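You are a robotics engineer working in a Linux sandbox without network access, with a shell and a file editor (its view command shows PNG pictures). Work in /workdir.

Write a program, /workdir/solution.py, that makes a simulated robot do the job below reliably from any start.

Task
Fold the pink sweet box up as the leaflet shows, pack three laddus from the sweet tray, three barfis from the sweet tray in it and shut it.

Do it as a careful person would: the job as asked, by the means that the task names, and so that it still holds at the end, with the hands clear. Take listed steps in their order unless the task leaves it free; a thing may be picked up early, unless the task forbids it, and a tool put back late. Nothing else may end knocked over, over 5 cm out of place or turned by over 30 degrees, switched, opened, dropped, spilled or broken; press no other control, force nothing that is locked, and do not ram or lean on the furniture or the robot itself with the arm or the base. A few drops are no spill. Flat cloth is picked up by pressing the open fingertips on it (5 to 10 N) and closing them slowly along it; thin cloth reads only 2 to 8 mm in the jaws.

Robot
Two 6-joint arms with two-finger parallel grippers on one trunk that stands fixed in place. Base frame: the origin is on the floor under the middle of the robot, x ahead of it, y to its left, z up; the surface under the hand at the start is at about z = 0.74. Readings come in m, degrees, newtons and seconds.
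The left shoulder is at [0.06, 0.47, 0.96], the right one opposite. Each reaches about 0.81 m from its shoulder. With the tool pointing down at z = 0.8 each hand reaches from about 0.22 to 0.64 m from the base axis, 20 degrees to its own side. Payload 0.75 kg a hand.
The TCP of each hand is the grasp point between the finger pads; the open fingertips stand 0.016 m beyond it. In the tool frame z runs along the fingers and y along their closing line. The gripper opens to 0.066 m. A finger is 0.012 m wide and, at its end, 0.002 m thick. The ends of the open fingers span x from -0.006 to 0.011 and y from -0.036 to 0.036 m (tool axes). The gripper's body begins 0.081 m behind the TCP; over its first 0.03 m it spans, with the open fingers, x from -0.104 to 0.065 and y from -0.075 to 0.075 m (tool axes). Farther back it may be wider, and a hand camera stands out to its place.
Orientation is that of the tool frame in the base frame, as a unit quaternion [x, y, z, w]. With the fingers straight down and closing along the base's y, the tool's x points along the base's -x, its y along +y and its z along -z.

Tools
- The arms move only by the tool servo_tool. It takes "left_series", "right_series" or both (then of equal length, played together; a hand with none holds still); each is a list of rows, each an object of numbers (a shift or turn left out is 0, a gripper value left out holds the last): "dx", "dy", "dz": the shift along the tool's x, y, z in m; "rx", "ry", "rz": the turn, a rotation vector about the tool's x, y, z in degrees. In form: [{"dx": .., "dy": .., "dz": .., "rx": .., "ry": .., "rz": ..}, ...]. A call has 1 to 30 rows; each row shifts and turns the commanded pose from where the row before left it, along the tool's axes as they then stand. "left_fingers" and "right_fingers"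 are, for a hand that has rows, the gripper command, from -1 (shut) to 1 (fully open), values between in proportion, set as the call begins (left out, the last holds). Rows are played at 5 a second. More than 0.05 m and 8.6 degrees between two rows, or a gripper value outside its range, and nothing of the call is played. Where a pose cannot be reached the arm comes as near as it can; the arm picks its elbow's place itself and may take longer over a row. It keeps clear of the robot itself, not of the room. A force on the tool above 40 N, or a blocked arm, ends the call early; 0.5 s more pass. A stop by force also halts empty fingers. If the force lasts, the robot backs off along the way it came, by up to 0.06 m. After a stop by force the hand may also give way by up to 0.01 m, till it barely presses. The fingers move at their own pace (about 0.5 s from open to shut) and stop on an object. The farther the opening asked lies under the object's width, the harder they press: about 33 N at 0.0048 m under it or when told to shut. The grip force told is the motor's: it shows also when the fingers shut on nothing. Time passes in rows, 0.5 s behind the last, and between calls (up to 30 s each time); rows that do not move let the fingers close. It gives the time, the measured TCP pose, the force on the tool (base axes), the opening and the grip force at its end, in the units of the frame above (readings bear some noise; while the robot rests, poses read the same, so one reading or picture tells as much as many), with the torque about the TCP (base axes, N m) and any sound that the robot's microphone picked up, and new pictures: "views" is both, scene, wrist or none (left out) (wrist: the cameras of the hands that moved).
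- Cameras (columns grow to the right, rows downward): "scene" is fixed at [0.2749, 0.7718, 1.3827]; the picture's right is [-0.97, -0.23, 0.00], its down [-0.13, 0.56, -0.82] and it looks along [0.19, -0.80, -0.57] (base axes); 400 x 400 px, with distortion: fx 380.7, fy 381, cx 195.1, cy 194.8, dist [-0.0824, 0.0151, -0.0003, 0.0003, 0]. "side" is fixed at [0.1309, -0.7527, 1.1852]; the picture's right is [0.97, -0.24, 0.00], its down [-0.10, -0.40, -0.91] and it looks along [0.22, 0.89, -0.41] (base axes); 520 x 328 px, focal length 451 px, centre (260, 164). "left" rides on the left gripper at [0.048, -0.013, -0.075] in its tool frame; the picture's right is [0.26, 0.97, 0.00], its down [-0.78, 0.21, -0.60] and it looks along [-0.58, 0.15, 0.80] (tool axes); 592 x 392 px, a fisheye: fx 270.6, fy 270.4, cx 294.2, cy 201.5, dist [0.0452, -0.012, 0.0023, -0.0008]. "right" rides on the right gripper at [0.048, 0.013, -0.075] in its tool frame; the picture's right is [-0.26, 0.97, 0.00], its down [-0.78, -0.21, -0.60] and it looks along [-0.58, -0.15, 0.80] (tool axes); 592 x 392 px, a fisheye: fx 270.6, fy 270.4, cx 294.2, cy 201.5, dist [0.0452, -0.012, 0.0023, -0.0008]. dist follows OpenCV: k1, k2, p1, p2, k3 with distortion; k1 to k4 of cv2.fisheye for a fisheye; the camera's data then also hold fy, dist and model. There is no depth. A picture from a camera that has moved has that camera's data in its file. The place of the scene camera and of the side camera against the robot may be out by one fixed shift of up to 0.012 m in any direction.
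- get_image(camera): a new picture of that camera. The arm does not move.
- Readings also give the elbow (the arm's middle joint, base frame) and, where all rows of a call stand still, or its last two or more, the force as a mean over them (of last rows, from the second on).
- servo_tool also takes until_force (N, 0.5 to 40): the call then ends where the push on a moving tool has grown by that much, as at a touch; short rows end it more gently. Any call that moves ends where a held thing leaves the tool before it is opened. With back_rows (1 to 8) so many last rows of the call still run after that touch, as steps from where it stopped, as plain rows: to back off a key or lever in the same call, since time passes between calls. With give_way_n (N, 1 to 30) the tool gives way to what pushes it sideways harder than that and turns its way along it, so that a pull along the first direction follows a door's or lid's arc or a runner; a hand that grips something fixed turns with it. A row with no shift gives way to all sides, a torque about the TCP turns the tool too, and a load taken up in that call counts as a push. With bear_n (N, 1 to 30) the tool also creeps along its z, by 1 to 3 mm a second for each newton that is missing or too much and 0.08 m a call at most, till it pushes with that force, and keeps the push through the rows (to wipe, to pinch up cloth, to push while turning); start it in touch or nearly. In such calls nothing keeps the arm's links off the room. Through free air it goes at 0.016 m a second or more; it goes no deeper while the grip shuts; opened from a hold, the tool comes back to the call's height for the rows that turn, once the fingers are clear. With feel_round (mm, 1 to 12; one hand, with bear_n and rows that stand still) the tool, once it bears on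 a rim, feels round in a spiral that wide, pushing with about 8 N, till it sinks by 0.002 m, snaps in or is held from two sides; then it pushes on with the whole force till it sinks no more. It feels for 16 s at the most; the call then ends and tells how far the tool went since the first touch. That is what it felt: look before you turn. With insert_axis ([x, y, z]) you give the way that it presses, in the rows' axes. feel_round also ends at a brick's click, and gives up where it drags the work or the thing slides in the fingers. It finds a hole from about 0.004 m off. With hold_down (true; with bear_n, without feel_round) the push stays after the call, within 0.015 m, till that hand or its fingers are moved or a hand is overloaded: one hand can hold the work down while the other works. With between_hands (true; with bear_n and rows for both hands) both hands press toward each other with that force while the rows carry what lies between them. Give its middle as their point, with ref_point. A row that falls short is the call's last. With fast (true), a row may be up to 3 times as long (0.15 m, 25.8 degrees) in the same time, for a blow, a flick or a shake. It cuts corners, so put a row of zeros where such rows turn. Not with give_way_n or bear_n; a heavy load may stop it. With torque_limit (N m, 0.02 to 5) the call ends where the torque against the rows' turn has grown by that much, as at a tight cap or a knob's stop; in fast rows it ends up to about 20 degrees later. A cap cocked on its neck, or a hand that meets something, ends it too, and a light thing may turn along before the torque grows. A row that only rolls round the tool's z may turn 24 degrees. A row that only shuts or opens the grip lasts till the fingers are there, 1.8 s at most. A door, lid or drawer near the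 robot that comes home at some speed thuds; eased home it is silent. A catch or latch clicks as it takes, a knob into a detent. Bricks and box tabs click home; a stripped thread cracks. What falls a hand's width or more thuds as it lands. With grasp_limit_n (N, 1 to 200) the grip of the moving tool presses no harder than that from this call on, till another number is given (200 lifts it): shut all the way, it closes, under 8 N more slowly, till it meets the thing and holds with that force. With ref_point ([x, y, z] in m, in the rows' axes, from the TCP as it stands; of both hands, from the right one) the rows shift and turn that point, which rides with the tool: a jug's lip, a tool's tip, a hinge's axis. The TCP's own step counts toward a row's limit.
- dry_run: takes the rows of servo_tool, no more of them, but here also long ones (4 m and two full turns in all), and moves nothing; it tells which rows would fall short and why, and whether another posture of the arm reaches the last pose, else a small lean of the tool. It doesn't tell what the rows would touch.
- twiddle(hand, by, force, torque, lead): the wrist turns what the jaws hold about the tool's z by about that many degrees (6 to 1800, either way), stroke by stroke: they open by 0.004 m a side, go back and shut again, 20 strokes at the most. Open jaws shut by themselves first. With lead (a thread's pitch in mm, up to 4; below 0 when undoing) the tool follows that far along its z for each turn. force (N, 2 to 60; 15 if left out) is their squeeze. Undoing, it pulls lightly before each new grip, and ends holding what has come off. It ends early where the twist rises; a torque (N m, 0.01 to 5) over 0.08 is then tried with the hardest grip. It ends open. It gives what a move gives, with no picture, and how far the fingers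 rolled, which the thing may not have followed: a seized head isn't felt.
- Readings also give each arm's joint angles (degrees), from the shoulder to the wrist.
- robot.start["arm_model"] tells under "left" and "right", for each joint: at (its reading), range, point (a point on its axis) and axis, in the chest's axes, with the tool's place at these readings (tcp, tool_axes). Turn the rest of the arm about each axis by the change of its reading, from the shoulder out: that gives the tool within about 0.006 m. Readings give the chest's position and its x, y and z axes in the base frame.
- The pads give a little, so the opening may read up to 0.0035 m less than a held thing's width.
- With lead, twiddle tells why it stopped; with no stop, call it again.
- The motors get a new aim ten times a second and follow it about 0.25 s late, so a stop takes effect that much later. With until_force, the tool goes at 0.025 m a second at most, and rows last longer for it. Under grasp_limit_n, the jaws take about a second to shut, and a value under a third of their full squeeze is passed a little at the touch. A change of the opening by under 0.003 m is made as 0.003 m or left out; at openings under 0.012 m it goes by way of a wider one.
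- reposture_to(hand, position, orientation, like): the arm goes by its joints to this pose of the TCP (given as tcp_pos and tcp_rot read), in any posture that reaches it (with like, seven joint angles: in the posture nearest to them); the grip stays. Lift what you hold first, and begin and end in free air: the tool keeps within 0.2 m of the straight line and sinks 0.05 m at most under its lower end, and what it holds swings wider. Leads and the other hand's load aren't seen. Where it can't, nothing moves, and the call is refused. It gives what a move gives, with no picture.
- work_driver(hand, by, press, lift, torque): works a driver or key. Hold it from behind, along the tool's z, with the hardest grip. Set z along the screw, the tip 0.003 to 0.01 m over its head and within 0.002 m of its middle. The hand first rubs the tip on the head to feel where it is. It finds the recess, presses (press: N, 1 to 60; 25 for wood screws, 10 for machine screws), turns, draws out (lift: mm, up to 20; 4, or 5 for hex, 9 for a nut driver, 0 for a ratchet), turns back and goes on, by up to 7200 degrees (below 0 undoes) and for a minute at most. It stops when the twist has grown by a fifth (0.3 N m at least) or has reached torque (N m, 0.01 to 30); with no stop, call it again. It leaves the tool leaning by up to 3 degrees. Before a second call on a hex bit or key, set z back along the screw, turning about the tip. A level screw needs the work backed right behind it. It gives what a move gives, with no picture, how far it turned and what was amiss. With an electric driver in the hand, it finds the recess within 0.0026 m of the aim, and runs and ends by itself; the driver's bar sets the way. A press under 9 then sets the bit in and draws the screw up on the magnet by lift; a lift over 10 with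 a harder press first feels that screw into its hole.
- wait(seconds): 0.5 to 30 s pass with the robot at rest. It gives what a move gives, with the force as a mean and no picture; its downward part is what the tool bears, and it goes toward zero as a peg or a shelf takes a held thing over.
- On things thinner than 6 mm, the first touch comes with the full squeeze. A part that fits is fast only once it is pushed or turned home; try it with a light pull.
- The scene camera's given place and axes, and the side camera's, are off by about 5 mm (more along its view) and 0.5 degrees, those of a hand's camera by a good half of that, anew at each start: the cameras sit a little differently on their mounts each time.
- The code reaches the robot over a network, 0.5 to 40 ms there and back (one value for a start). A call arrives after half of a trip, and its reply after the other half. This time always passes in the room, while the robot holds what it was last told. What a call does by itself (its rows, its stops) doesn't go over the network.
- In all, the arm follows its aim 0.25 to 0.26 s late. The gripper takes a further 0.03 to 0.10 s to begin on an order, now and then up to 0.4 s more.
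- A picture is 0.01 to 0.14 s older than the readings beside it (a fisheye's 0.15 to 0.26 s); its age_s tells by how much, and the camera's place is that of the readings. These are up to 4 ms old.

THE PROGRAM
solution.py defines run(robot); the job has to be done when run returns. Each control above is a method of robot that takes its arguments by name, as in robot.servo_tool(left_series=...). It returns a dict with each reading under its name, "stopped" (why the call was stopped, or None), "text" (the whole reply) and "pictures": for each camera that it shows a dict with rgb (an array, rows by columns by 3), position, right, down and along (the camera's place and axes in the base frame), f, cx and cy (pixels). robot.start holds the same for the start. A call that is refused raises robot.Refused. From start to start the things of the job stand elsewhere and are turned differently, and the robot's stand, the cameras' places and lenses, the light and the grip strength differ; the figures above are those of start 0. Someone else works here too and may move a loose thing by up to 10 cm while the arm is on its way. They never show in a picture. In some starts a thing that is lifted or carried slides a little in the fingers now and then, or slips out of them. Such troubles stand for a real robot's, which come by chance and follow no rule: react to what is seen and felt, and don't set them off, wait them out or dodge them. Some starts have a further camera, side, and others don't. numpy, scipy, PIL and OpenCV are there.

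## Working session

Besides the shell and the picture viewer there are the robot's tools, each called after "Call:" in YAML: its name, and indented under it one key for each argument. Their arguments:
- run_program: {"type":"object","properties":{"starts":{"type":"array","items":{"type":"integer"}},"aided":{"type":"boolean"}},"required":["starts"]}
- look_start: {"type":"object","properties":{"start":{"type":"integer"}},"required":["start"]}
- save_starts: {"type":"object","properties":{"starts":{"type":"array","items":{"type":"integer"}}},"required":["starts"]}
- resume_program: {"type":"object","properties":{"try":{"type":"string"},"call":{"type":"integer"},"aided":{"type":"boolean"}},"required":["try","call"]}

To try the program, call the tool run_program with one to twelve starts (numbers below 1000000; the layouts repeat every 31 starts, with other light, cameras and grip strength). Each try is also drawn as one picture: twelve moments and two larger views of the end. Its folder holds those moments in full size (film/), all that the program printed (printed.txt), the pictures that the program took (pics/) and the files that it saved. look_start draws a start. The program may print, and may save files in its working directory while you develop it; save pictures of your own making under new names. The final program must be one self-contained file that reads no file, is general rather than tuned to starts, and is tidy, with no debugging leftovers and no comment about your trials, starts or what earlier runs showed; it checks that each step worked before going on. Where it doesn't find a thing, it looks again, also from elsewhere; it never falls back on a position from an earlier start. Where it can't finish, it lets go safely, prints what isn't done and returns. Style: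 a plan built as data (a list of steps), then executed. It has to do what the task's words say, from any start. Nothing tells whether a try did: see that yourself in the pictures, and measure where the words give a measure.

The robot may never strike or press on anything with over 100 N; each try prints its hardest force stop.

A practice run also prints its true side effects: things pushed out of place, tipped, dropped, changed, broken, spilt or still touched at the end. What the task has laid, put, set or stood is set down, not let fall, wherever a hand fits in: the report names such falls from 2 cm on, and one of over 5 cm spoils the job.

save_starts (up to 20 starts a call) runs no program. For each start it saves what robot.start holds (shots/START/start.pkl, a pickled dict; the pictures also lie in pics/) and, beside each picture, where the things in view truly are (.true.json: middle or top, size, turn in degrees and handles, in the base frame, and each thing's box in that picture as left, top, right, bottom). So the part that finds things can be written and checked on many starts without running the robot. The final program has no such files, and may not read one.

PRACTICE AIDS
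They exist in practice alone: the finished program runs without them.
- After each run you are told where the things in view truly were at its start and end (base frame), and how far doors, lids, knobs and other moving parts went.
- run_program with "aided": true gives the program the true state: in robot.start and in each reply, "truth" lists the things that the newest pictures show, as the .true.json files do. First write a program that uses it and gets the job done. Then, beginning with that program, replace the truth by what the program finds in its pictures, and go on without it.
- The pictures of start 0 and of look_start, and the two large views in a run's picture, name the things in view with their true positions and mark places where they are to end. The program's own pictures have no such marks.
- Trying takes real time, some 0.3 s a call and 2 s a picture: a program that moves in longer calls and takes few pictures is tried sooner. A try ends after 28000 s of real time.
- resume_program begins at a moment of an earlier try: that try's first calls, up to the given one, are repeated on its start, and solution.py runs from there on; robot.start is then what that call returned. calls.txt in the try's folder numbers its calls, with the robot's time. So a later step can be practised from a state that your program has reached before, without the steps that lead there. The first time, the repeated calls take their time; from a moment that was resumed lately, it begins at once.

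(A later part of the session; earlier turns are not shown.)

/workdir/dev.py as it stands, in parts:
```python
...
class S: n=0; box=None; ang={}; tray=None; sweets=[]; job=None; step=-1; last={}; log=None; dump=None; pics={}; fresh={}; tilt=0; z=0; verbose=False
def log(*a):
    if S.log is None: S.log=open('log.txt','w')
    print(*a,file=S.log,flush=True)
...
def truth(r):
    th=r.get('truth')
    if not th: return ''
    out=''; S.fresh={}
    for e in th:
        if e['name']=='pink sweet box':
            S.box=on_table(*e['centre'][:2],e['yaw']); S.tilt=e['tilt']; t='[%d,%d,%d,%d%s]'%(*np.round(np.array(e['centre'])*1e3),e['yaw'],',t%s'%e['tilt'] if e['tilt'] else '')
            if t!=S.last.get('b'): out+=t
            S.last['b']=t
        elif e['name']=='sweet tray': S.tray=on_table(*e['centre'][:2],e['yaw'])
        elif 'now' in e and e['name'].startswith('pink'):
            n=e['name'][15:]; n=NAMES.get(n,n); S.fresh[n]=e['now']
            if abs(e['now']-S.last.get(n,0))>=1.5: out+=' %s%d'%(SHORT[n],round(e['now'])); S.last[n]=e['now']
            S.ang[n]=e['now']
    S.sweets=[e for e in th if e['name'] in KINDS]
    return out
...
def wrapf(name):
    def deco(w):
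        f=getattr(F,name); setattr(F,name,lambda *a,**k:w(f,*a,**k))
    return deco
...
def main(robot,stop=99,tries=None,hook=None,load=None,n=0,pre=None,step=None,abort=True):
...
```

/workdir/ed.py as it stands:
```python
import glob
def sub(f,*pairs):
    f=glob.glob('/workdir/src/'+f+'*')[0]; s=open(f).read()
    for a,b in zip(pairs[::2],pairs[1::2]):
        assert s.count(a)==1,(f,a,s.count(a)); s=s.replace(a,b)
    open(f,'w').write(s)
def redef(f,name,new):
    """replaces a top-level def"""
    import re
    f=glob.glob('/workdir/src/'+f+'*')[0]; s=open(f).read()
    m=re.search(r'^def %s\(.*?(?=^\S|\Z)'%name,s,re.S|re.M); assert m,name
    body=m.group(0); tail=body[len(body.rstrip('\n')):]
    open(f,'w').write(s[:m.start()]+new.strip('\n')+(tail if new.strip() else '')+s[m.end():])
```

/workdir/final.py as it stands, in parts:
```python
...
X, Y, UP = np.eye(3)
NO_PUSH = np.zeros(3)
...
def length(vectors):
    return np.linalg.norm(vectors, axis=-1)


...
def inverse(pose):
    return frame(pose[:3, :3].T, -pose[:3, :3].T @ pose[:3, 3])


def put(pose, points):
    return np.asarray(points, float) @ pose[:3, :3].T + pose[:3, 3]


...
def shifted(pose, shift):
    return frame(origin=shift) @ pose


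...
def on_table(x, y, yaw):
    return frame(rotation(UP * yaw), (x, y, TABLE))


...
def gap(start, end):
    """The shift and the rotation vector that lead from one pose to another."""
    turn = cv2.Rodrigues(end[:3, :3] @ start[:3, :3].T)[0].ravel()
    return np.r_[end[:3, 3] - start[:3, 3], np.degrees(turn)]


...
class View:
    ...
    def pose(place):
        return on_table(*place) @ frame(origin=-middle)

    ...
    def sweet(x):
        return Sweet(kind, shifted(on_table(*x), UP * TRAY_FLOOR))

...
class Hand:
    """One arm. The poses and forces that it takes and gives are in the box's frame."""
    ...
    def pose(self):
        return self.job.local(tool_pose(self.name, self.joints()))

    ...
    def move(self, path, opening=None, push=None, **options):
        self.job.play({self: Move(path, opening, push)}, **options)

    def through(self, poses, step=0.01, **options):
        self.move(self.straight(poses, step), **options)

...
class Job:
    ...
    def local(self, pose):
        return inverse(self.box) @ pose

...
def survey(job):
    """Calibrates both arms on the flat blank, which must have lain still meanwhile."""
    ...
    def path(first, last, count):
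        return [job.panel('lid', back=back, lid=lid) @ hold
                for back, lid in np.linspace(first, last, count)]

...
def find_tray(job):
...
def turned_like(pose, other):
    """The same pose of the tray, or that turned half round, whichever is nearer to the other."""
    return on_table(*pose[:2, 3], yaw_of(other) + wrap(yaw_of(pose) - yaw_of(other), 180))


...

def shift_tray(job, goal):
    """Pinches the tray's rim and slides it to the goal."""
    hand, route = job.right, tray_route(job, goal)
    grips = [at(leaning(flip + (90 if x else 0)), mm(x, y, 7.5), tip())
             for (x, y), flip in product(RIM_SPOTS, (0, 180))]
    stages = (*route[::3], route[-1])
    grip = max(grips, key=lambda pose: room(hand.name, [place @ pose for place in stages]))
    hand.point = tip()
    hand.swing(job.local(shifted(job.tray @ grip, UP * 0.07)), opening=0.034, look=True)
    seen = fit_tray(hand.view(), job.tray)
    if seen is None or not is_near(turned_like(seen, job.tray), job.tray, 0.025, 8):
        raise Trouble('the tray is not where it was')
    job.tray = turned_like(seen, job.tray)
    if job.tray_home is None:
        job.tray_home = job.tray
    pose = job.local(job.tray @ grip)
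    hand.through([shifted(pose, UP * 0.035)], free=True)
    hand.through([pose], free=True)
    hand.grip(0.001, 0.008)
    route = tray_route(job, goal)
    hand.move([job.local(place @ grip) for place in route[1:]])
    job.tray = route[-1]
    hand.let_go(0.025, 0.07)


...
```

```bash
cd /workdir && timeout 300 python dry2.py 3 | tail -5; cat > exp_tray.py <<'E'
import dev, final as F
from final import *
from dev import S,log
def loc(): 
    return {e['name']+str(i):put(inverse(S.tray),e['centre'])[:2]*1e3 for i,e in enumerate(S.sweets)}
def hook(job,variants):
    survey(job); find_tray(job); home=job.tray; x,y=home[:2,3]; aside=on_table(np.clip(x,.415,.44),min(y,-.198),90)
    hand=job.right
    for k,(lift,press) in enumerate(variants):
        for goal in (aside,home):
            def tr(w):
                e=[e for e in job.reply['truth'] if e['name']=='sweet tray']
                return '%s z%.3f t%s'%(w,e[0]['centre'][2],e[0].get('tilt')) if e else ''
            out=[]
            def mv(path,opening=None,push=None,**o):
                if sys._getframe(1).f_code.co_name!='shift_tray': return Hand.move(hand,path,opening,push,**o)
                Hand.move(hand,[shifted(hand.goal(),UP*lift)]*2,None,-UP*press)
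                Hand.move(hand,[shifted(p,UP*lift) for p in path],look=True); out.append(tr('end'))
                Hand.move(hand,[path[-1]]*2,None,NO_PUSH)
            import sys
            hand.move=mv; a=loc()
            shift_tray(job,goal); find_tray(job); b=loc()
            log('## V',lift,press,*out,'miss',np.round(gap(turned_like(goal,job.tray),job.tray)[[0,1,5]]*[1e3,1e3,1]),[round(min(length(q-p) for m,q in b.items() if m[0]==n[0])) for n,p in a.items()])
E
cat > solution.py <<'E'
import sys,traceback; sys.path.insert(0,'/workdir')
import dev, exp_tray
def run(robot):
    try: dev.main(robot,hook=lambda job: exp_tray.hook(job,[(.004,0),(.008,0),(.014,0),(0,8),(0,0)]))
    except Exception: dev.log('!!',traceback.format_exc()[-300:])
E
```

```text
3 390 l5 r5 bring2:10 l5 r5 bring11:7 bring14:7 bring15:7
   15 l bring>shift_box>take_wall {'plat': 10}
   15 l bring>shift_box {'box': 1}
   21 l shut_lid {'box': 1}
```

Call:
run_program:
  starts: [1,25]
  aided: true

```text
start 1: the program ran to its end; ended at 269 s after 116 calls; force stops 0; side effects: none; picture: runs/080_start1/film.png
truly, at the start (base frame, m): pink sweet box middle [0.369, 0.205, 0.741], turned -86.0 degrees; laddu middle [0.444, -0.122, 0.76], turned -69.0 degrees; pink sweet box inside top [0.37, 0.205, 0.743], turned -86.0 degrees; laddu middle [0.509, -0.084, 0.76], turned -109.0 degrees; laddu middle [0.573, -0.046, 0.76], turned -149.0 degrees; barfi middle [0.47, -0.019, 0.754], turned 122.0 degrees; barfi middle [0.534, 0.02, 0.754], turned 117.0 degrees; barfi middle [0.405, -0.057, 0.754], turned 127.0 degrees; pink sweet box right front ear middle [0.284, 0.084, 0.741], turned to -0.0 degrees (shut 90.0, open 0.0); pink sweet box front wall middle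 [0.277, 0.198, 0.741], turned to -0.0 degrees (shut 90.0, open 0.0); pink sweet box right side middle [0.378, 0.092, 0.741], turned to 0.0 degrees (shut 90.0, open 0.0); pink sweet box wall top middle [0.251, 0.196, 0.741], turned to -0.0 degrees (shut 90.0, open 0.0); pink sweet box inner wall middle [0.226, 0.194, 0.741], turned to 0.0 degrees (shut 90.0, open 0.0); pink sweet box right back ear middle [0.468, 0.099, 0.741], turned to 0.0 degrees (shut 90.0, open 0.0); sweet tray middle [0.489, -0.051, 0.747], turned 121.0 degrees; pink sweet box back wall middle [0.46, 0.212, 0.741], turned to -0.0 degrees (shut 90.0, open 0.0)
truly, at the end (base frame, m): pink sweet box middle [0.369, 0.205, 0.741], turned -86.0 degrees; laddu middle [0.432, -0.102, 0.76], turned -73.0 degrees; pink sweet box inside top [0.37, 0.205, 0.743], turned -86.0 degrees; laddu middle [0.506, -0.111, 0.76], turned -121.0 degrees; laddu middle [0.581, -0.066, 0.76], turned -152.0 degrees; barfi middle [0.469, -0.039, 0.754], turned 117.0 degrees; barfi middle [0.539, 0.001, 0.754], turned 112.0 degrees; barfi middle [0.408, -0.062, 0.754], turned 124.0 degrees; sweet tray middle [0.492, -0.058, 0.747], turned 118.0 degrees; pink sweet box left side middle [0.36, 0.319, 0.741], turned to 0.0 degrees (shut 90.0, open 0.0); pink sweet box left front ear middle [0.266, 0.312, 0.741], turned to -0.0 degrees (shut 90.0, open 0.0); pink sweet box left back ear middle [0.451, 0.326, 0.741], turned to 0.0 degrees (shut 90.0, open 0.0); pink sweet box right side middle [0.378, 0.092, 0.741], turned to 0.0 degrees (shut 90.0, open 0.0); pink sweet box right front ear middle [0.284, 0.084, 0.741], turned to -0.0 degrees (shut 90.0, open 0.0); pink sweet box front wall middle [0.277, 0.198, 0.741],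 turned to -0.0 degrees (shut 90.0, open 0.0); pink sweet box wall top middle [0.251, 0.196, 0.741], turned to -0.0 degrees (shut 90.0, open 0.0)
truly, parts that move: pink sweet box right front ear turns from 90 (shut) to 0 (open) degrees: -0 at the start, -0 to -0 on the way, -0 at the end; pink sweet box front wall turns from 90 (shut) to 0 (open) degrees: -0 at the start, -0 to -0 on the way, -0 at the end; pink sweet box right side turns from 90 (shut) to 0 (open) degrees: 0 at the start, 0 to 0 on the way, 0 at the end; pink sweet box wall top turns from 90 (shut) to 0 (open) degrees: -0 at the start, -0 to -0 on the way, -0 at the end; pink sweet box inner wall turns from 90 (shut) to 0 (open) degrees: 0 at the start, 0 to 0 on the way, 0 at the end; pink sweet box right back ear turns from 90 (shut) to 0 (open) degrees: 0 at the start, 0 to 0 on the way, 0 at the end; pink sweet box back wall turns from 90 (shut) to 0 (open) degrees: -0 at the start, -0 to -0 on the way, -0 at the end; pink sweet box left front ear turns from 90 (shut) to 0 (open) degrees: -0 at the start, -0 to -0 on the way, -0 at the end

start 25: the program ran to its end; ended at 246 s after 116 calls; force stops 0; side effects: none; picture: runs/080_start25/film.png
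truly, at the start (base frame, m): pink sweet box middle [0.335, 0.29, 0.741], turned -118.0 degrees; laddu middle [0.406, -0.071, 0.76], turned 94.0 degrees; pink sweet box inside top [0.337, 0.289, 0.743], turned -118.0 degrees; laddu middle [0.362, -0.132, 0.76], turned 54.0 degrees; laddu middle [0.451, -0.011, 0.76], turned 134.0 degrees; barfi middle [0.468, -0.117, 0.754], turned -35.0 degrees; barfi middle [0.423, -0.177, 0.754], turned -40.0 degrees; barfi middle [0.512, -0.056, 0.754], turned -30.0 degrees; pink sweet box right back ear middle [0.363, 0.147, 0.741], turned to 0.0 degrees (shut 90.0, open 0.0); pink sweet box right side middle [0.282, 0.189, 0.741], turned to 0.0 degrees (shut 90.0, open 0.0); pink sweet box right lid wing middle [0.447, 0.114, 0.741], turned to 0.0 degrees (shut 90.0, open 0.0); pink sweet box back wall middle [0.416, 0.247, 0.741], turned to -0.0 degrees (shut 90.0, open 0.0); pink sweet box right front ear middle [0.199, 0.234, 0.741], turned to -0.0 degrees (shut 90.0, open 0.0); pink sweet box lid middle [0.493, 0.207, 0.741], turned to -0.0 degrees (shut 90.0, open 0.0); sweet tray middle [0.437, -0.094, 0.747], turned -36.0 degrees; pink sweet box front wall middle [0.254, 0.333, 0.741], turned to -0.0 degrees (shut 90.0, open 0.0)
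truly, at the end (base frame, m): pink sweet box middle [0.335, 0.29, 0.741], turned -118.0 degrees; laddu middle [0.404, -0.075, 0.76], turned 93.0 degrees; pink sweet box inside top [0.337, 0.289, 0.743], turned -118.0 degrees; laddu middle [0.39, -0.134, 0.76], turned 49.0 degrees; laddu middle [0.465, -0.012, 0.76], turned 131.0 degrees; barfi middle [0.447, -0.141, 0.754], turned -52.0 degrees; barfi middle [0.408, -0.175, 0.754], turned -50.0 degrees; barfi middle [0.501, -0.112, 0.754], turned -45.0 degrees; sweet tray middle [0.438, -0.098, 0.747], turned -38.0 degrees; pink sweet box front wall middle [0.254, 0.333, 0.741], turned to -0.0 degrees (shut 90.0, open 0.0); pink sweet box left front ear middle [0.305, 0.435, 0.741], turned to -0.0 degrees (shut 90.0, open 0.0); pink sweet box left side middle [0.389, 0.391, 0.741], turned to 0.0 degrees (shut 90.0, open 0.0); pink sweet box wall top middle [0.231, 0.345, 0.741], turned to -0.0 degrees (shut 90.0, open 0.0); pink sweet box inner wall middle [0.209, 0.357, 0.741], turned to 0.0 degrees (shut 90.0, open 0.0); pink sweet box back wall middle [0.416, 0.247, 0.741], turned to -0.0 degrees (shut 90.0, open 0.0); pink sweet box left back ear middle [0.469, 0.348, 0.741], turned to 0.0 degrees (shut 90.0, open 0.0)
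truly, parts that move: pink sweet box right back ear turns from 90 (shut) to 0 (open) degrees: 0 at the start, 0 to 0 on the way, 0 at the end; pink sweet box right side turns from 90 (shut) to 0 (open) degrees: 0 at the start, 0 to 0 on the way, 0 at the end; pink sweet box right lid wing turns from 90 (shut) to 0 (open) degrees: 0 at the start, 0 to 0 on the way, 0 at the end; pink sweet box back wall turns from 90 (shut) to 0 (open) degrees: -0 at the start, -0 to -0 on the way, -0 at the end; pink sweet box right front ear turns from 90 (shut) to 0 (open) degrees: -0 at the start, -0 to -0 on the way, -0 at the end; pink sweet box lid turns from 90 (shut) to 0 (open) degrees: -0 at the start, -0 to -0 on the way, -0 at the end; pink sweet box front wall turns from 90 (shut) to 0 (open) degrees: -0 at the start, -0 to -0 on the way, -0 at the end; pink sweet box wall top turns from 90 (shut) to 0 (open) degrees: -0 at the start, -0 to -0 on the way, -0 at the end
```

```bash
cd /workdir && for r in runs/080*; do echo $r; grep -a '^##\|!!' $r/log.txt | cut -c1-150 | sed "s/[()']//g"; done
```

```text
runs/080_start1
## V 0.004 0 end z0.748 t0 miss [-0.  4.  1.] [29, 1, 2, 2, 1, 1]
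## V 0.004 0 end z0.748 t1 miss [ 1. -4. -1.] [1, 3, 5, 3, 5, 1]
## V 0.008 0 end z0.750 t2 miss [0. 2. 1.] [1, 1, 1, 2, 1, 1]
## V 0.008 0 end z0.750 t1 miss [ 2. -7. -2.] [1, 11, 22, 5, 16, 0]
## V 0.014 0 end z0.752 t2 miss [-1.  2.  1.] [1, 1, 2, 1, 1, 2]
## V 0.014 0 end z0.753 t3 miss [  2. -12.  -2.] [2, 1, 0, 0, 1, 2]
## V 0 8 end z0.747 t0 miss [0. 3. 1.] [0, 20, 40, 20, 38, 1]
## V 0 8 end z0.747 t0 miss [  4. -10.  -2.] [5, 30, 43, 26, 40, 1]
## V 0 0 end z0.747 t0 miss [1. 6. 1.] [1, 17, 39, 15, 34, 1]
## V 0 0 end z0.747 t0 miss [ 3. -8. -2.] [1, 13, 24, 12, 22, 2]
runs/080_start25
## V 0.004 0 end z0.748 t1 miss [ 1.  1. -0.] [1, 31, 2, 6, 3, 12]
## V 0.004 0 end z0.747 t0 miss [ 0. -5. -1.] [3, 3, 15, 24, 12, 37]
## V 0.008 0 end z0.750 t2 miss [ 0. -1. -1.] [1, 0, 1, 0, 2, 0]
## V 0.008 0 end z0.748 t1 miss [ 0. -4. -1.] [1, 1, 1, 8, 2, 17]
## V 0.014 0 end z0.752 t3 miss [-0.  1. -1.] [1, 1, 1, 1, 0, 1]
## V 0.014 0 end z0.751 t3 miss [-0. -4. -1.] [1, 1, 1, 2, 1, 3]
## V 0 8 end z0.747 t0 miss [-0.  1.  1.] [6, 4, 19, 23, 11, 31]
## V 0 8 end z0.747 t0 miss [-1. -6. -1.] [4, 3, 15, 22, 8, 33]
## V 0 0 end z0.747 t0 miss [2. 3. 1.] [6, 6, 21, 24, 11, 36]
## V 0 0 end z0.748 t1 miss [ 1. -4. -1.] [5, 3, 16, 25, 11, 39]
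```

```bash
cd /workdir && for r in runs/080_start1 runs/080_start25; do awk '/cal box/{f=1} f{print; n++} n>19{exit}' $r/log.txt | cut -c1-130; done
```

```text
    cal box (375,202,-85.7) err 6.1,-3.0,0.3 misfit 0.41 10
16 54s find_tray>tray_views R10 e-0.3,-0.6,-0.9 F2,-4,-1 o66.0/0  
    fit_tray (488,-57,-59.8) moved -1.1,-0.5,0.2 err -0.9,-5.8,-0.8 m78 s0.80
    fit_tray (488,-57,120.2) moved 8.6,5.3,0.2 err -1.2,-5.9,-0.8 m78 s0.80
17 59s shift_tray>swing R19 e1.1,1.6,1.0 F-0,1,2 o34.0/0  
    fit_tray (490,-56,-59.6) moved -0.2,-1.0,0.1 err 0.9,-4.8,-0.6 m75 s0.97
    fit_tray (490,-56,-59.6) moved 1.8,0.9,0.1 err 0.9,-4.8,-0.6 m75 s0.97
18 60s shift_tray R4 e-0.2,1.1,0.7 F0,1,1 o34.0/0  
19 62s shift_tray R4 e0.6,-0.1,0.1 F-1,1,1 o34.0/0  
20 63s shift_tray>grip R4 e0.7,-0.1,-0.0 F-0,1,5 o2.5/31  
21 64s shift_tray R2 e2.6,-2.3,-2.4 F2,-0,-3 o2.5/31  
22 69s shift_tray R21 e-1.0,-0.9,-2.2 F-2,3,-5 o2.5/31  
23 70s shift_tray R2 e-1.1,-1.1,0.3 F1,-2,9 o2.5/31  
24 72s shift_tray>let_go R2 e-1.1,-1.1,0.4 F-0,1,0 o25.5/0  
25 73s shift_tray>let_go R4 e-1.1,-1.2,-1.1 F0,-0,-1 o25.5/0  
26 77s find_tray>tray_views R15 e-2.8,-3.1,-0.7 F3,-4,-0 o65.5/0  
    fit_tray (440,-194,-89.0) moved -0.3,-0.4,0.2 err -1.3,-4.4,0.0 m97 s0.78
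    fit_tray (440,-195,-89.0) moved -0.2,3.5,1.0 err -1.2,-4.5,-0.0 m97 s0.78
## V 0.004 0 end z0.748 t0 miss [-0.  4.  1.] [29, 1, 2, 2, 1, 1]
27 80s shift_tray>swing R15 e-0.7,0.9,0.2 F-2,2,-1 o34.5/0  
    cal box (337,291,-117.3) err 2.4,1.3,0.7 misfit 0.39 10
16 55s find_tray>tray_views R11 e1.1,0.3,-0.7 F3,-1,-0 o65.9/0  
    fit_tray (383,-104,54.2) moved 8.2,9.7,-12.2 err -54.3,-9.6,-89.8 m48 s0.44
    fit_tray (436,-94,-35.6) moved -2.0,-0.7,-0.4 err -0.5,0.1,0.4 m79 s0.68
    fit_tray (383,-104,54.2) moved 8.2,9.7,-12.2 err -54.3,-9.6,-89.8 m48 s0.44
    fit_tray (436,-94,-35.6) moved -2.0,-0.7,-0.4 err -0.5,0.1,0.4 m79 s0.68
17 58s shift_tray>swing R10 e-1.2,1.5,0.0 F-0,-0,1 o33.9/0  
    fit_tray (437,-92,-36.1) moved -1.2,1.9,-0.5 err 0.3,2.0,-0.1 m93 s1.00
    fit_tray (437,-92,-36.1) moved 0.8,1.9,-0.5 err 0.3,2.0,-0.1 m92 s1.00
18 59s shift_tray R4 e0.4,1.4,0.2 F-0,0,2 o33.9/0  
19 61s shift_tray R4 e0.1,-0.2,0.6 F-0,0,2 o33.9/0  
20 62s shift_tray>grip R4 e0.5,0.1,-0.3 F2,-1,4 o2.6/21  
21 63s shift_tray R2 e3.1,-0.4,-3.7 F-4,-1,-3 o2.6/22  
22 68s shift_tray R24 e-0.5,-1.3,-1.7 F-3,-0,-2 o2.6/21  
23 69s shift_tray R2 e-2.0,-0.4,0.7 F0,-1,-1 o2.6/21  
24 70s shift_tray>let_go R2 e-2.1,0.1,0.3 F1,-0,1 o24.6/0  
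25 72s shift_tray>let_go R4 e1.2,-1.0,-0.7 F-1,0,-2 o24.6/0  
26 74s find_tray>tray_views R7 e1.5,-2.0,-0.6 F-1,-0,-1 o65.9/0  
    fit_tray (437,-197,-90.3) moved -1.0,1.5,-0.3 err 0.5,2.5,-0.3 m47 s0.39
    fit_tray (437,-196,-90.3) moved 0.9,1.5,-0.3 err 0.4,2.5,-0.3 m47 s0.39
```

```bash
cd /workdir && python - <<'E'
import sys; sys.path.insert(0,'.')
from ed import redef,sub
sub('i','''    """Pinches the tray's rim and slides it to the goal."""''',
'''    """Draws the tray to the goal by its rim, which it lifts a little so that nothing rattles."""''',
'''    hand.move([job.local(place @ grip) for place in route[1:]])
    job.tray = route[-1]
''','''    path = [job.local(place @ grip) for place in route]
    hand.through([*(shifted(pose, UP * TRAY_LIFT) for pose in path), path[-1]], 0.012)
    job.tray = route[-1]
''',"TRAY_LEFT_LIMIT = -0.10\n","TRAY_LEFT_LIMIT, TRAY_LIFT = -0.10, 0.014\n",
"The sweet and the way to take it that leave most room for the fingers, with little turning.",
"The sweet and the way to take it that leave the fingers most room, with little turning.")
E
cat >> dev.py <<'E'
@wrapf('choose_grasp')
def _(f,job,sweets,kind):
    t=time.process_time(); g=f(job,sweets,kind); log('    grasp',kind,np.round(put(inverse(job.tray),g.sweet.pose[:3,3])[:2]*1e3),g[1:],'%.1fs'%(time.process_time()-t)); return g
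E
./stub "tries=4,abort=False,pre=lambda job: setattr(dev.F,'TRAY_LIFT',0)"; awk 'length > 100 {print FNR": "$0}' final.py; timeout 300 python dry2.py 25 | tail -5
```

```text
25 390 l5 r5 bring2:10 l5 r5 bring11:7 bring14:7 bring15:7
   15 l bring>shift_box>take_wall {'plat': 10}
   15 l bring>shift_box {'box': 1}
   21 l shut_lid {'box': 1}
```

Call:
run_program:
  starts: [56,32,39,41]
  aided: true

```text
start 56: the program ran to its end; ended at 1145 s after 474 calls; force stops 0; side effects: none; picture: runs/081_start56/film.png
truly, at the start (base frame, m): pink sweet box middle [0.335, 0.29, 0.741], turned -118.0 degrees; laddu middle [0.406, -0.071, 0.76], turned 94.0 degrees; pink sweet box inside top [0.337, 0.289, 0.743], turned -118.0 degrees; laddu middle [0.362, -0.132, 0.76], turned 54.0 degrees; laddu middle [0.451, -0.011, 0.76], turned 134.0 degrees; barfi middle [0.468, -0.117, 0.754], turned -35.0 degrees; barfi middle [0.423, -0.177, 0.754], turned -40.0 degrees; barfi middle [0.512, -0.056, 0.754], turned -30.0 degrees; pink sweet box back wall middle [0.416, 0.247, 0.741], turned to -0.0 degrees (shut 90.0, open 0.0); pink sweet box lid middle [0.493, 0.207, 0.741], turned to -0.0 degrees (shut 90.0, open 0.0); pink sweet box left back ear middle [0.469, 0.348, 0.741], turned to 0.0 degrees (shut 90.0, open 0.0); pink sweet box left lid wing middle [0.544, 0.297, 0.741], turned to 0.0 degrees (shut 90.0, open 0.0); sweet tray middle [0.437, -0.094, 0.747], turned -36.0 degrees; pink sweet box left side middle [0.389, 0.391, 0.741], turned to 0.0 degrees (shut 90.0, open 0.0); pink sweet box right back ear middle [0.363, 0.147, 0.741], turned to 0.0 degrees (shut 90.0, open 0.0); pink sweet box right lid wing middle [0.447,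 0.114, 0.741], turned to 0.0 degrees (shut 90.0, open 0.0)
truly, at the end (base frame, m): pink sweet box middle [0.318, 0.12, 0.741], turned 4.0 degrees; laddu middle [0.268, 0.148, 0.759], turned 48.0 degrees; pink sweet box inside top [0.318, 0.122, 0.743], turned 4.0 degrees; laddu middle [0.366, 0.151, 0.759], turned -11.0 degrees; laddu middle [0.316, 0.151, 0.759], turned 90.0 degrees; barfi middle [0.273, 0.102, 0.753], turned -86.0 degrees; barfi middle [0.366, 0.105, 0.753], turned -86.0 degrees; barfi middle [0.512, -0.044, 0.754], turned -25.0 degrees; pink sweet box lid flap middle [0.31, 0.241, 0.912], turned to 42.1 degrees (shut 90.0, open 0.0); pink sweet box lid middle [0.31, 0.236, 0.834], turned to 37.0 degrees (shut 90.0, open 0.0); pink sweet box right lid wing middle [0.394, 0.227, 0.84], turned to 103.4 degrees (shut 90.0, open 0.0); pink sweet box left lid wing middle [0.228, 0.215, 0.84], turned to 102.7 degrees (shut 90.0, open 0.0); sweet tray middle [0.438, -0.097, 0.747], turned -37.0 degrees; pink sweet box wall top middle [0.323, 0.054, 0.787], turned to 86.5 degrees (shut 90.0, open 0.0); pink sweet box front wall middle [0.323, 0.051, 0.764], turned to 89.4 degrees (shut 90.0, open 0.0); pink sweet box inner wall middle [0.323, 0.058, 0.765], turned to 92.5 degrees (shut 90.0, open 0.0)
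truly, parts that move: pink sweet box back wall turns from 90 (shut) to 0 (open) degrees: -0 at the start, -0.6 to 90.7 on the way, 40.9 at the end; pink sweet box lid turns from 90 (shut) to 0 (open) degrees: -0 at the start, -0.3 to 69.3 on the way, 37 at the end; pink sweet box left back ear turns from 90 (shut) to 0 (open) degrees: 0 at the start, -9.9 to 152 on the way, 88.9 at the end; pink sweet box left lid wing turns from 90 (shut) to 0 (open) degrees: 0 at the start, 0 to 172 on the way, 102.7 at the end; pink sweet box left side turns from 90 (shut) to 0 (open) degrees: 0 at the start, -0.1 to 139.2 on the way, 90.4 at the end; pink sweet box right back ear turns from 90 (shut) to 0 (open) degrees: 0 at the start, -10.1 to 147.9 on the way, 86.9 at the end; pink sweet box right lid wing turns from 90 (shut) to 0 (open) degrees: 0 at the start, 0 to 172 on the way, 103.4 at the end; pink sweet box right side turns from 90 (shut) to 0 (open) degrees: 0 at the start, 0 to 139.3 on the way, 89 at the end
Could not pack barfi number 3: a pose is out of reach.
Not done: pack barfi number 3; shut the box

start 32: the program ran to its end; ended at 1032 s after 413 calls; force stops 0; side effects: none; picture: runs/081_start32/film.png
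truly, at the start (base frame, m): pink sweet box middle [0.369, 0.205, 0.741], turned -86.0 degrees; laddu middle [0.444, -0.122, 0.76], turned -69.0 degrees; pink sweet box inside top [0.37, 0.205, 0.743], turned -86.0 degrees; laddu middle [0.509, -0.084, 0.76], turned -109.0 degrees; laddu middle [0.573, -0.046, 0.76], turned -149.0 degrees; barfi middle [0.47, -0.019, 0.754], turned 122.0 degrees; barfi middle [0.534, 0.02, 0.754], turned 117.0 degrees; barfi middle [0.405, -0.057, 0.754], turned 127.0 degrees; pink sweet box front wall middle [0.277, 0.198, 0.741], turned to -0.0 degrees (shut 90.0, open 0.0); pink sweet box back wall middle [0.46, 0.212, 0.741], turned to -0.0 degrees (shut 90.0, open 0.0); pink sweet box wall top middle [0.251, 0.196, 0.741], turned to -0.0 degrees (shut 90.0, open 0.0); pink sweet box left side middle [0.36, 0.319, 0.741], turned to 0.0 degrees (shut 90.0, open 0.0); pink sweet box right side middle [0.378, 0.092, 0.741], turned to 0.0 degrees (shut 90.0, open 0.0); pink sweet box inner wall middle [0.226, 0.194, 0.741], turned to 0.0 degrees (shut 90.0, open 0.0); pink sweet box left front ear middle [0.266, 0.312, 0.741], turned to -0.0 degrees (shut 90.0, open 0.0); pink sweet box right front ear middle [0.284, 0.084, 0.741], turned to -0.0 degrees (shut 90.0, open 0.0)
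truly, at the end (base frame, m): pink sweet box middle [0.321, 0.088, 0.741], turned 4.0 degrees; laddu middle [0.27, 0.113, 0.759], turned -122.0 degrees; pink sweet box inside top [0.321, 0.09, 0.743], turned 4.0 degrees; laddu middle [0.368, 0.121, 0.759], turned -94.0 degrees; laddu middle [0.318, 0.118, 0.759], turned -116.0 degrees; barfi middle [0.273, 0.069, 0.753], turned 93.0 degrees; barfi middle [0.37, 0.074, 0.753], turned 96.0 degrees; barfi middle [0.322, 0.074, 0.753], turned 93.0 degrees; pink sweet box wall top middle [0.325, 0.022, 0.787], turned to 85.7 degrees (shut 90.0, open 0.0); pink sweet box right front ear middle [0.388, 0.027, 0.764], turned to 89.6 degrees (shut 90.0, open 0.0); pink sweet box front wall middle [0.325, 0.019, 0.764], turned to 89.4 degrees (shut 90.0, open 0.0); pink sweet box inner wall middle [0.325, 0.026, 0.765], turned to 93.4 degrees (shut 90.0, open 0.0); pink sweet box lid flap middle [0.325, 0.031, 0.766], turned to 86.1 degrees (shut 90.0, open 0.0); sweet tray middle [0.493, -0.053, 0.747], turned 120.0 degrees; pink sweet box left front ear middle [0.262, 0.018, 0.764], turned to 89.6 degrees (shut 90.0, open 0.0); pink sweet box lid middle [0.32, 0.095, 0.786], turned to 93.5 degrees (shut 90.0, open 0.0)
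truly, parts that move: pink sweet box front wall turns from 90 (shut) to 0 (open) degrees: -0 at the start, -0 to 90.7 on the way, 89.4 at the end; pink sweet box back wall turns from 90 (shut) to 0 (open) degrees: -0 at the start, -0.5 to 91 on the way, 87.3 at the end; pink sweet box wall top turns from 90 (shut) to 0 (open) degrees: -0 at the start, -0 to 94.4 on the way, 85.7 at the end; pink sweet box left side turns from 90 (shut) to 0 (open) degrees: 0 at the start, 0 to 137.6 on the way, 89.2 at the end; pink sweet box right side turns from 90 (shut) to 0 (open) degrees: 0 at the start, 0 to 136.1 on the way, 89.6 at the end; pink sweet box inner wall turns from 90 (shut) to 0 (open) degrees: 0 at the start, 0 to 110.2 on the way, 93.4 at the end; pink sweet box left front ear turns from 90 (shut) to 0 (open) degrees: -0 at the start, -6.6 to 146.8 on the way, 89.6 at the end; pink sweet box right front ear turns from 90 (shut) to 0 (open) degrees: -0 at the start, -3.4 to 142.4 on the way, 89.6 at the end
The box is folded, packed and shut.

start 39: the program ran to its end; ended at 1132 s after 471 calls; force stops 0; side effects: none; picture: runs/081_start39/film.png
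truly, at the start (base frame, m): pink sweet box middle [0.32, 0.178, 0.741], turned -76.0 degrees; laddu middle [0.49, -0.004, 0.76], turned 157.0 degrees; pink sweet box inside top [0.322, 0.178, 0.743], turned -76.0 degrees; laddu middle [0.473, -0.077, 0.76], turned 117.0 degrees; laddu middle [0.456, -0.15, 0.76], turned 77.0 degrees; barfi middle [0.547, -0.095, 0.754], turned -12.0 degrees; barfi middle [0.564, -0.022, 0.754], turned -7.0 degrees; barfi middle [0.53, -0.168, 0.754], turned -17.0 degrees; pink sweet box front wall middle [0.231, 0.155, 0.741], turned to -0.0 degrees (shut 90.0, open 0.0); pink sweet box right side middle [0.348, 0.067, 0.741], turned to 0.0 degrees (shut 90.0, open 0.0); pink sweet box back wall middle [0.409, 0.2, 0.741], turned to -0.0 degrees (shut 90.0, open 0.0); pink sweet box wall top middle [0.206, 0.149, 0.741], turned to -0.0 degrees (shut 90.0, open 0.0); pink sweet box right front ear middle [0.256, 0.044, 0.741], turned to -0.0 degrees (shut 90.0, open 0.0); pink sweet box right back ear middle [0.436, 0.089, 0.741], turned to 0.0 degrees (shut 90.0, open 0.0); pink sweet box inner wall middle [0.181, 0.143, 0.741], turned to 0.0 degrees (shut 90.0, open 0.0); pink sweet box left side middle [0.293, 0.288, 0.741], turned to 0.0 degrees (shut 90.0, open 0.0)
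truly, at the end (base frame, m): pink sweet box middle [0.326, 0.05, 0.741], turned 4.0 degrees; laddu middle [0.274, 0.078, 0.759], turned 5.0 degrees; pink sweet box inside top [0.326, 0.052, 0.743], turned 4.0 degrees; laddu middle [0.373, 0.084, 0.759], turned 50.0 degrees; laddu middle [0.324, 0.08, 0.759], turned 100.0 degrees; barfi middle [0.279, 0.033, 0.753], turned -86.0 degrees; barfi middle [0.374, 0.04, 0.753], turned -86.0 degrees; barfi middle [0.58, -0.039, 0.754], turned -11.0 degrees; pink sweet box lid flap middle [0.317, 0.167, 0.912], turned to 42.3 degrees (shut 90.0, open 0.0); pink sweet box wall top middle [0.331, -0.016, 0.787], turned to 87.4 degrees (shut 90.0, open 0.0); pink sweet box right front ear middle [0.394, -0.011, 0.765], turned to 89.6 degrees (shut 90.0, open 0.0); pink sweet box front wall middle [0.331, -0.019, 0.764], turned to 89.4 degrees (shut 90.0, open 0.0); pink sweet box inner wall middle [0.331, -0.012, 0.765], turned to 91.7 degrees (shut 90.0, open 0.0); pink sweet box lid middle [0.317, 0.165, 0.834], turned to 39.5 degrees (shut 90.0, open 0.0); pink sweet box left front ear middle [0.268, -0.021, 0.764], turned to 89.6 degrees (shut 90.0, open 0.0); sweet tray middle [0.511, -0.087, 0.747], turned -14.0 degrees
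truly, parts that move: pink sweet box front wall turns from 90 (shut) to 0 (open) degrees: -0 at the start, -0 to 90.7 on the way, 89.4 at the end; pink sweet box right side turns from 90 (shut) to 0 (open) degrees: 0 at the start, 0 to 137.3 on the way, 89 at the end; pink sweet box back wall turns from 90 (shut) to 0 (open) degrees: -0 at the start, -0.6 to 90.7 on the way, 40.1 at the end; pink sweet box wall top turns from 90 (shut) to 0 (open) degrees: -0 at the start, -0 to 93.9 on the way, 87.4 at the end; pink sweet box right front ear turns from 90 (shut) to 0 (open) degrees: -0 at the start, -5.9 to 139.3 on the way, 89.6 at the end; pink sweet box right back ear turns from 90 (shut) to 0 (open) degrees: 0 at the start, -5.9 to 143.6 on the way, 84.9 at the end; pink sweet box inner wall turns from 90 (shut) to 0 (open) degrees: 0 at the start, 0 to 110.3 on the way, 91.7 at the end; pink sweet box left side turns from 90 (shut) to 0 (open) degrees: 0 at the start, 0 to 138.3 on the way, 90.5 at the end
Could not pack barfi number 3: a pose is out of reach.
Not done: pack barfi number 3; shut the box

start 41: the program ran to its end; ended at 1023 s after 408 calls; force stops 0; side effects: none; picture: runs/081_start41/film.png
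truly, at the start (base frame, m): pink sweet box middle [0.422, 0.165, 0.741], turned -68.0 degrees; laddu middle [0.446, -0.203, 0.76], turned -55.0 degrees; pink sweet box inside top [0.424, 0.166, 0.743], turned -68.0 degrees; laddu middle [0.499, -0.15, 0.76], turned -95.0 degrees; laddu middle [0.552, -0.097, 0.76], turned -135.0 degrees; barfi middle [0.392, -0.15, 0.754], turned 141.0 degrees; barfi middle [0.497, -0.043, 0.754], turned 131.0 degrees; barfi middle [0.445, -0.097, 0.754], turned 136.0 degrees; pink sweet box front wall middle [0.337, 0.131, 0.741], turned to -0.0 degrees (shut 90.0, open 0.0); pink sweet box wall top middle [0.313, 0.122, 0.741], turned to -0.0 degrees (shut 90.0, open 0.0); pink sweet box right side middle [0.464, 0.059, 0.741], turned to 0.0 degrees (shut 90.0, open 0.0); pink sweet box right front ear middle [0.377, 0.025, 0.741], turned to -0.0 degrees (shut 90.0, open 0.0); pink sweet box inner wall middle [0.289, 0.112, 0.741], turned to 0.0 degrees (shut 90.0, open 0.0); pink sweet box back wall middle [0.507, 0.199, 0.741], turned to -0.0 degrees (shut 90.0, open 0.0); pink sweet box left side middle [0.38, 0.271, 0.741], turned to 0.0 degrees (shut 90.0, open 0.0); pink sweet box left front ear middle [0.292, 0.236, 0.741], turned to -0.0 degrees (shut 90.0, open 0.0)
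truly, at the end (base frame, m): pink sweet box middle [0.321, 0.042, 0.741], turned 5.0 degrees; laddu middle [0.269, 0.066, 0.759], turned -119.0 degrees; pink sweet box inside top [0.321, 0.044, 0.743], turned 5.0 degrees; laddu middle [0.368, 0.074, 0.759], turned -91.0 degrees; laddu middle [0.321, 0.073, 0.759], turned -114.0 degrees; barfi middle [0.272, 0.022, 0.753], turned 92.0 degrees; barfi middle [0.374, 0.03, 0.753], turned 98.0 degrees; barfi middle [0.323, 0.027, 0.753], turned 95.0 degrees; pink sweet box wall top middle [0.327, -0.024, 0.787], turned to 88.6 degrees (shut 90.0, open 0.0); pink sweet box front wall middle [0.327, -0.027, 0.764], turned to 89.4 degrees (shut 90.0, open 0.0); pink sweet box right front ear middle [0.39, -0.018, 0.764], turned to 89.6 degrees (shut 90.0, open 0.0); pink sweet box inner wall middle [0.327, -0.02, 0.765], turned to 90.5 degrees (shut 90.0, open 0.0); pink sweet box lid flap middle [0.326, -0.016, 0.765], turned to 85.5 degrees (shut 90.0, open 0.0); sweet tray middle [0.474, -0.121, 0.747], turned 135.0 degrees; pink sweet box left front ear middle [0.265, -0.029, 0.764], turned to 89.6 degrees (shut 90.0, open 0.0); pink sweet box lid middle [0.32, 0.049, 0.785], turned to 94.1 degrees (shut 90.0, open 0.0)
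truly, parts that move: pink sweet box front wall turns from 90 (shut) to 0 (open) degrees: -0 at the start, -0 to 90.7 on the way, 89.4 at the end; pink sweet box wall top turns from 90 (shut) to 0 (open) degrees: -0 at the start, -0 to 94.2 on the way, 88.6 at the end; pink sweet box right side turns from 90 (shut) to 0 (open) degrees: 0 at the start, 0 to 136 on the way, 89 at the end; pink sweet box right front ear turns from 90 (shut) to 0 (open) degrees: -0 at the start, -3.3 to 137.5 on the way, 89.6 at the end; pink sweet box inner wall turns from 90 (shut) to 0 (open) degrees: 0 at the start, 0 to 110.4 on the way, 90.5 at the end; pink sweet box back wall turns from 90 (shut) to 0 (open) degrees: -0 at the start, -0.7 to 90.6 on the way, 87.4 at the end; pink sweet box left side turns from 90 (shut) to 0 (open) degrees: 0 at the start, 0 to 137.8 on the way, 90.8 at the end; pink sweet box left front ear turns from 90 (shut) to 0 (open) degrees: -0 at the start, -7 to 145.3 on the way, 89.6 at the end
The box is folded, packed and shut.
```

```bash
cd /workdir && ./tb 081 140; for r in runs/081*; do echo $r; grep -a '    grasp' $r/log.txt | cut -c10-70 | tr '\n' ';'; echo; done
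```

```text
## 081_start32 END 413 1032s cpu 50 {
## 081_start39 END 471 1132s cpu 48 {
20: !! TROUBLE a pose is out of reach pack>harmless_stop
20: !! TROUBLE it does not look right afterwards 
20: !! TROUBLE a pose is out of reach pack>harmless_stop
20: !! TROUBLE it does not look right afterwards 
20: !! TROUBLE a pose is out of reach pack>harmless_stop
20: !! TROUBLE it does not look right afterwards 
20: !! TROUBLE a pose is out of reach pack>harmless_stop
20: !! TROUBLE it does not look right afterwards 
## 081_start41 END 408 1023s cpu 49 {
## 081_start56 END 474 1145s cpu 52 {
20: !! TROUBLE a pose is out of reach pack>harmless_stop
20: !! TROUBLE it does not look right afterwards 
20: !! TROUBLE a pose is out of reach pack>harmless_stop
20: !! TROUBLE it does not look right afterwards 
20: !! TROUBLE a pose is out of reach pack>harmless_stop
20: !! TROUBLE it does not look right afterwards 
20: !! TROUBLE a pose is out of reach pack>harmless_stop
20: !! TROUBLE it does not look right afterwards 
runs/081_start32
 laddu [17.  6.] (90, 0.0095, 0.056) 0.3s; laddu [ 36. -75.] (90, 0.0095, 0.056) 0.2s; laddu [ 0. 80.] (45, 0.0095, 0.056) 0.1s; barfi [-37. -75.] (90, 0.0055, 0.056) 0.1s; barfi [-55.  -8.] (90, 0.0055, 0.056) 0.0s; barfi [-65.  67.] (90, 0.0055, 0.056) 0.0s;
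runs/081_start39
 laddu [-38. -74.] (90, 0.0095, 0.056) 0.3s; laddu [-54.  -6.] (90, 0.0095, 0.056) 0.2s; laddu [-67.  68.] (90, 0.0095, 0.056) 0.1s; barfi [17.  5.] (90, 0.0055, 0.056) 0.0s; barfi [ 37. -75.] (90, 0.0055, 0.056) 0.0s; barfi [-3. 83.] (0, 0.0055, 0.056) 0.0s; barfi [ 5. 82.] (0, 0.0055, 0.056) 0.0s; barfi [ 9. 80.] (0, 0.0055, 0.056) 0.0s; barfi [15. 82.] (0, 0.0055, 0.056) 0.0s;
runs/081_start41
 laddu [16.  5.] (90, 0.0095, 0.056) 0.3s; laddu [ 35. -73.] (90, 0.0095, 0.056) 0.2s; laddu [-4. 81.] (45, 0.0095, 0.056) 0.1s; barfi [-37. -75.] (90, 0.0055, 0.056) 0.0s; barfi [-53.  -7.] (0, 0.0055, 0.056) 0.0s; barfi [-65.  68.] (90, 0.0055, 0.056) 0.0s;
runs/081_start56
 laddu [38. -1.] (90, 0.0095, 0.056) 0.3s; laddu [38. 76.] (105, 0.0095, 0.056) 0.2s; laddu [ 48. -79.] (90, 0.0095, 0.056) 0.1s; barfi [-30. -17.] (0, 0.0055, 0.056) 0.0s; barfi [-41.  63.] (90, 0.0055, 0.056) 0.0s; barfi [-20. -92.] (0, 0.0055, 0.056) 0.0s; barfi [-22. -93.] (0, 0.0055, 0.056) 0.0s; barfi [-24. -93.] (0, 0.0055, 0.056) 0.0s; barfi [-27. -90.] (0, 0.0055, 0.056) 0.0s;
```

```bash
cd /workdir
for r in 081_start39 081_start56; do awk '/^=== 20/{f=1} f{print; n++} n>17{exit}' runs/$r/log.txt | grep -av 'fit_tray\|find ' | cut -c1-330; done
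```

```text
=== 20 pack barfi number 3 @363
364 914s pack>take_sweet>tray_views R15 e2.4,1.9,3.3 F2,1,-0 o66.0/0  
    grasp barfi [-3. 83.] (0, 0.0055, 0.056) 0.0s
365 921s pack>take_sweet>swing R29 e-0.6,-1.0,-0.4 F0,-1,2 o55.9/0  
    fit barfi (522,-192,16.0) 3.7,-0.8,0 0.92
366 922s pack>take_sweet R2 e-0.7,1.0,-0.5 F1,0,-0 o55.9/0  
367 923s pack>take_sweet R4 e0.4,0.3,1.0 F0,1,3 o55.9/0  
368 925s pack>take_sweet>grip_gently R6 e2.6,-2.7,1.0 F-0,0,3 o35.2/3  
369 927s pack R23 e118.4,-165.0,-3.3 F2,2,-2 o35.2/2 
      JOINTS [42.2, 34.6, 0.0, 91.0, -3.1, 36.7, -174.8] cmd [ 58.5  42.7  73.3  12.8  49.5 134.3] [328.3  32.3 818.1] aim [ 57.5  42.6  74.3  14.2  49.5 134.9] read [0.4525, -0.1229, 0.8083] 
      TEXT clock: 927.4 right hand out of reach, approached as far as the arm can: row 9 (row 9: joint 6 at its end (1 is at the shoulder); short by 0.003 m and 3.0 degrees) right joints allow a turn about the tool's z of: [350.0, 0.0] 
       {'right hand out of reach, appro': 'row 9 (row 9: joint 6 at its end (1 is at the shoulder); short by 0.003 m and 3.0 degrees)'}
!! TROUBLE a pose is out of reach pack>harmless_stop
370 928s pack>start_afresh>renew  
=== 20 pack barfi number 3 @367
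368 930s pack>take_sweet>tray_views R15 e0.6,0.6,1.8 F2,2,-0 o66.0/0  
    grasp barfi [-20. -92.] (0, 0.0055, 0.056) 0.0s
369 936s pack>take_sweet>swing R28 e0.1,-0.6,0.8 F0,-1,0 o56.8/0  
    fit barfi (522,-216,14.0) 4.1,1.4,1 0.97
370 937s pack>take_sweet R2 e0.6,0.4,0.4 F0,1,1 o56.8/0  
371 939s pack>take_sweet R4 e-1.2,-1.7,-0.2 F-0,-1,1 o56.8/0  
372 940s pack>take_sweet>grip_gently R6 e0.9,-1.5,0.1 F-1,-0,3 o34.8/6  
373 943s pack R24 e124.3,-184.5,-2.2 F2,3,-1 o34.8/4 
      JOINTS [39.8, 32.2, 0.0, 94.9, -3.0, 35.5, -175.3] cmd [ 58.   41.8  74.4  13.3  49.4 136.5] [329.5  27.7 821.5] aim [ 57.8  42.   75.3  14.1  48.8 135.6] read [0.4554, -0.1489, 0.8106] 
```

```bash
cd /workdir && sed -n '/^def hand_on/,$p' src/i_packing.py
```

```text
def hand_on(grasp):
    """The hand's pose on a sweet, in the sweet's frame; the hand leans back from its own x."""
    middle = KINDS[grasp.sweet.kind].height / 2
    axes = rotation(UP * (grasp.spin - 90)) @ leaning(90, 0, -SWEET_LEAN)
    return at(axes, UP * middle + axes[:, 2] * (middle - grasp.height) / cos(SWEET_LEAN), tip())


def choose_grasp(job, sweets, kind):
    """The sweet and the way to take it that leave the fingers most room, with little turning."""
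    fixed = [BOX.points(job.box, job.angles), put(job.tray, TRAY_RIM)]
    bodies = [put(sweet.pose, KINDS[sweet.kind].body) for sweet in sweets]
    swept = {opening: np.concatenate([HAND_BODY] + [
        finger_surface(finger, width)
        for finger, width in product((-1, 1), np.linspace(SWEET_WIDTH, opening, 4))])
        for opening in (0.056, 0.046)}
    spins, costs = range(0, 360, 90 if kind == 'barfi' else 15), []
    for index, sweet in enumerate(sweets):
        if sweet.kind != kind:
            continue
        obstacles = cKDTree(np.concatenate(fixed + bodies[:index] + bodies[index + 1:]))
        for spin, height, opening in product(spins, (KINDS[kind].grip, OVER_RIM), swept):
            grasp = Grasp(sweet, spin, height, opening)
            pose = sweet.pose @ hand_on(grasp)
            gaps = obstacles.query(put(pose, swept[opening]), distance_upper_bound=0.015)[0]
            turn = wrap(yaw_of(sweet.pose) + spin - yaw_of(job.box) - 90)
            costs.append((20 / (min(gaps.min() / MM, 15) + 1) - min(room('right', [pose]), 3)
                          + abs(turn) / 90 + 1.5 * (height == OVER_RIM) + (opening < 0.05), grasp))
    return min(costs, key=lambda entry: entry[0])[1]


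def grip_gently(hand):
    """Closes the fingers on a sweet; they rise while they drag on the tray. Returns by how much."""
    for lift in np.arange(0, 0.007, 0.002):
        hand.stay(6, opening=0, grasp_limit_n=SWEET_GRIP)
        if hand.reading('opening') < SWEET_WIDTH + 0.002:
            hand.check_hold(SWEET_WIDTH / 2)
            return lift
        hand.rise(0.002)
    raise Trouble('the fingers do not close on the sweet')


def take_sweet(job, kind):
    """Takes a sweet that is not yet packed; returns the hand's pose on it, with its x along Y."""
    hand = job.right
    for view in tray_views(job):
        sweets = [sweet for each in KINDS for sweet in find_sweets(view, each)
                  if not is_in_box(job, sweet)]
        if any(sweet.kind == kind for sweet in sweets):
            break
    else:
        raise Trouble(f'no {kind} is to be seen')
    tray = fit_tray(view, job.tray)
    if tray is not None:
        job.tray = tray
    grasp = choose_grasp(job, sweets, kind)
    place = grasp.sweet.pose
    hand.point = tip()
    hand.swing(job.local(shifted(place @ hand_on(grasp), UP * 0.06)), opening=0.056, look=True)
    seen, share = fit_sweet(hand.view(), kind, place[:3, 3])
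    step = gap(place, seen.pose)
    if share < 0.5 or length(step[:2]) > 0.015:
        raise Trouble(f'the {kind} is not where it was')
    turn = wrap(step[5], 90) if kind == 'barfi' else 0
    pose = job.local(shifted(place @ frame(rotation(UP * turn)), step[:3]) @ hand_on(grasp))
    hand.through([shifted(pose, UP * 0.04)], 0.012, opening=grasp.opening, free=True)
    hand.through([pose], 0.012, free=True)
    return shifted(hand_on(grasp._replace(spin=90)), UP * grip_gently(hand))


def set_down(hand, pose, width):
    above = pose.copy()
    above[2, 3] = hand.goal()[2, 3]
    hand.through([above, pose], holding=True)
    hand.stay(3, opening=width + 0.009)
    hand.rise(0.07)


def pack(job, kind):
    """Carries a sweet into the box; if anything is amiss on the way, it goes back to the tray."""
    hand = job.right
    grasp = take_sweet(job, kind)
    width, source = hand.reading('opening'), job.box @ hand.goal()
    place = shifted(grasp, np.r_[free_slot(job, kind), CARD])
    try:
        hand.through([shifted(hand.goal(), UP * (TRAVEL_HEIGHT - TRAY_FLOOR)),
                      shifted(place, UP * (TRAVEL_HEIGHT - CARD))],
                     0.018, free=True, holding=True, look=True)
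        hand.check_hold(0.7 * width)
        sight_box(job, hand)
        set_down(hand, place, width)
    except Trouble:
        if abs(hand.reading('opening') - width) < 0.006:
            hand.move([hand.pose()])
            hand.rise(job.local(source)[2, 3] + TRAVEL_HEIGHT - TRAY_FLOOR - hand.pose()[2, 3])
            set_down(hand, job.local(source), width)
        raise
```

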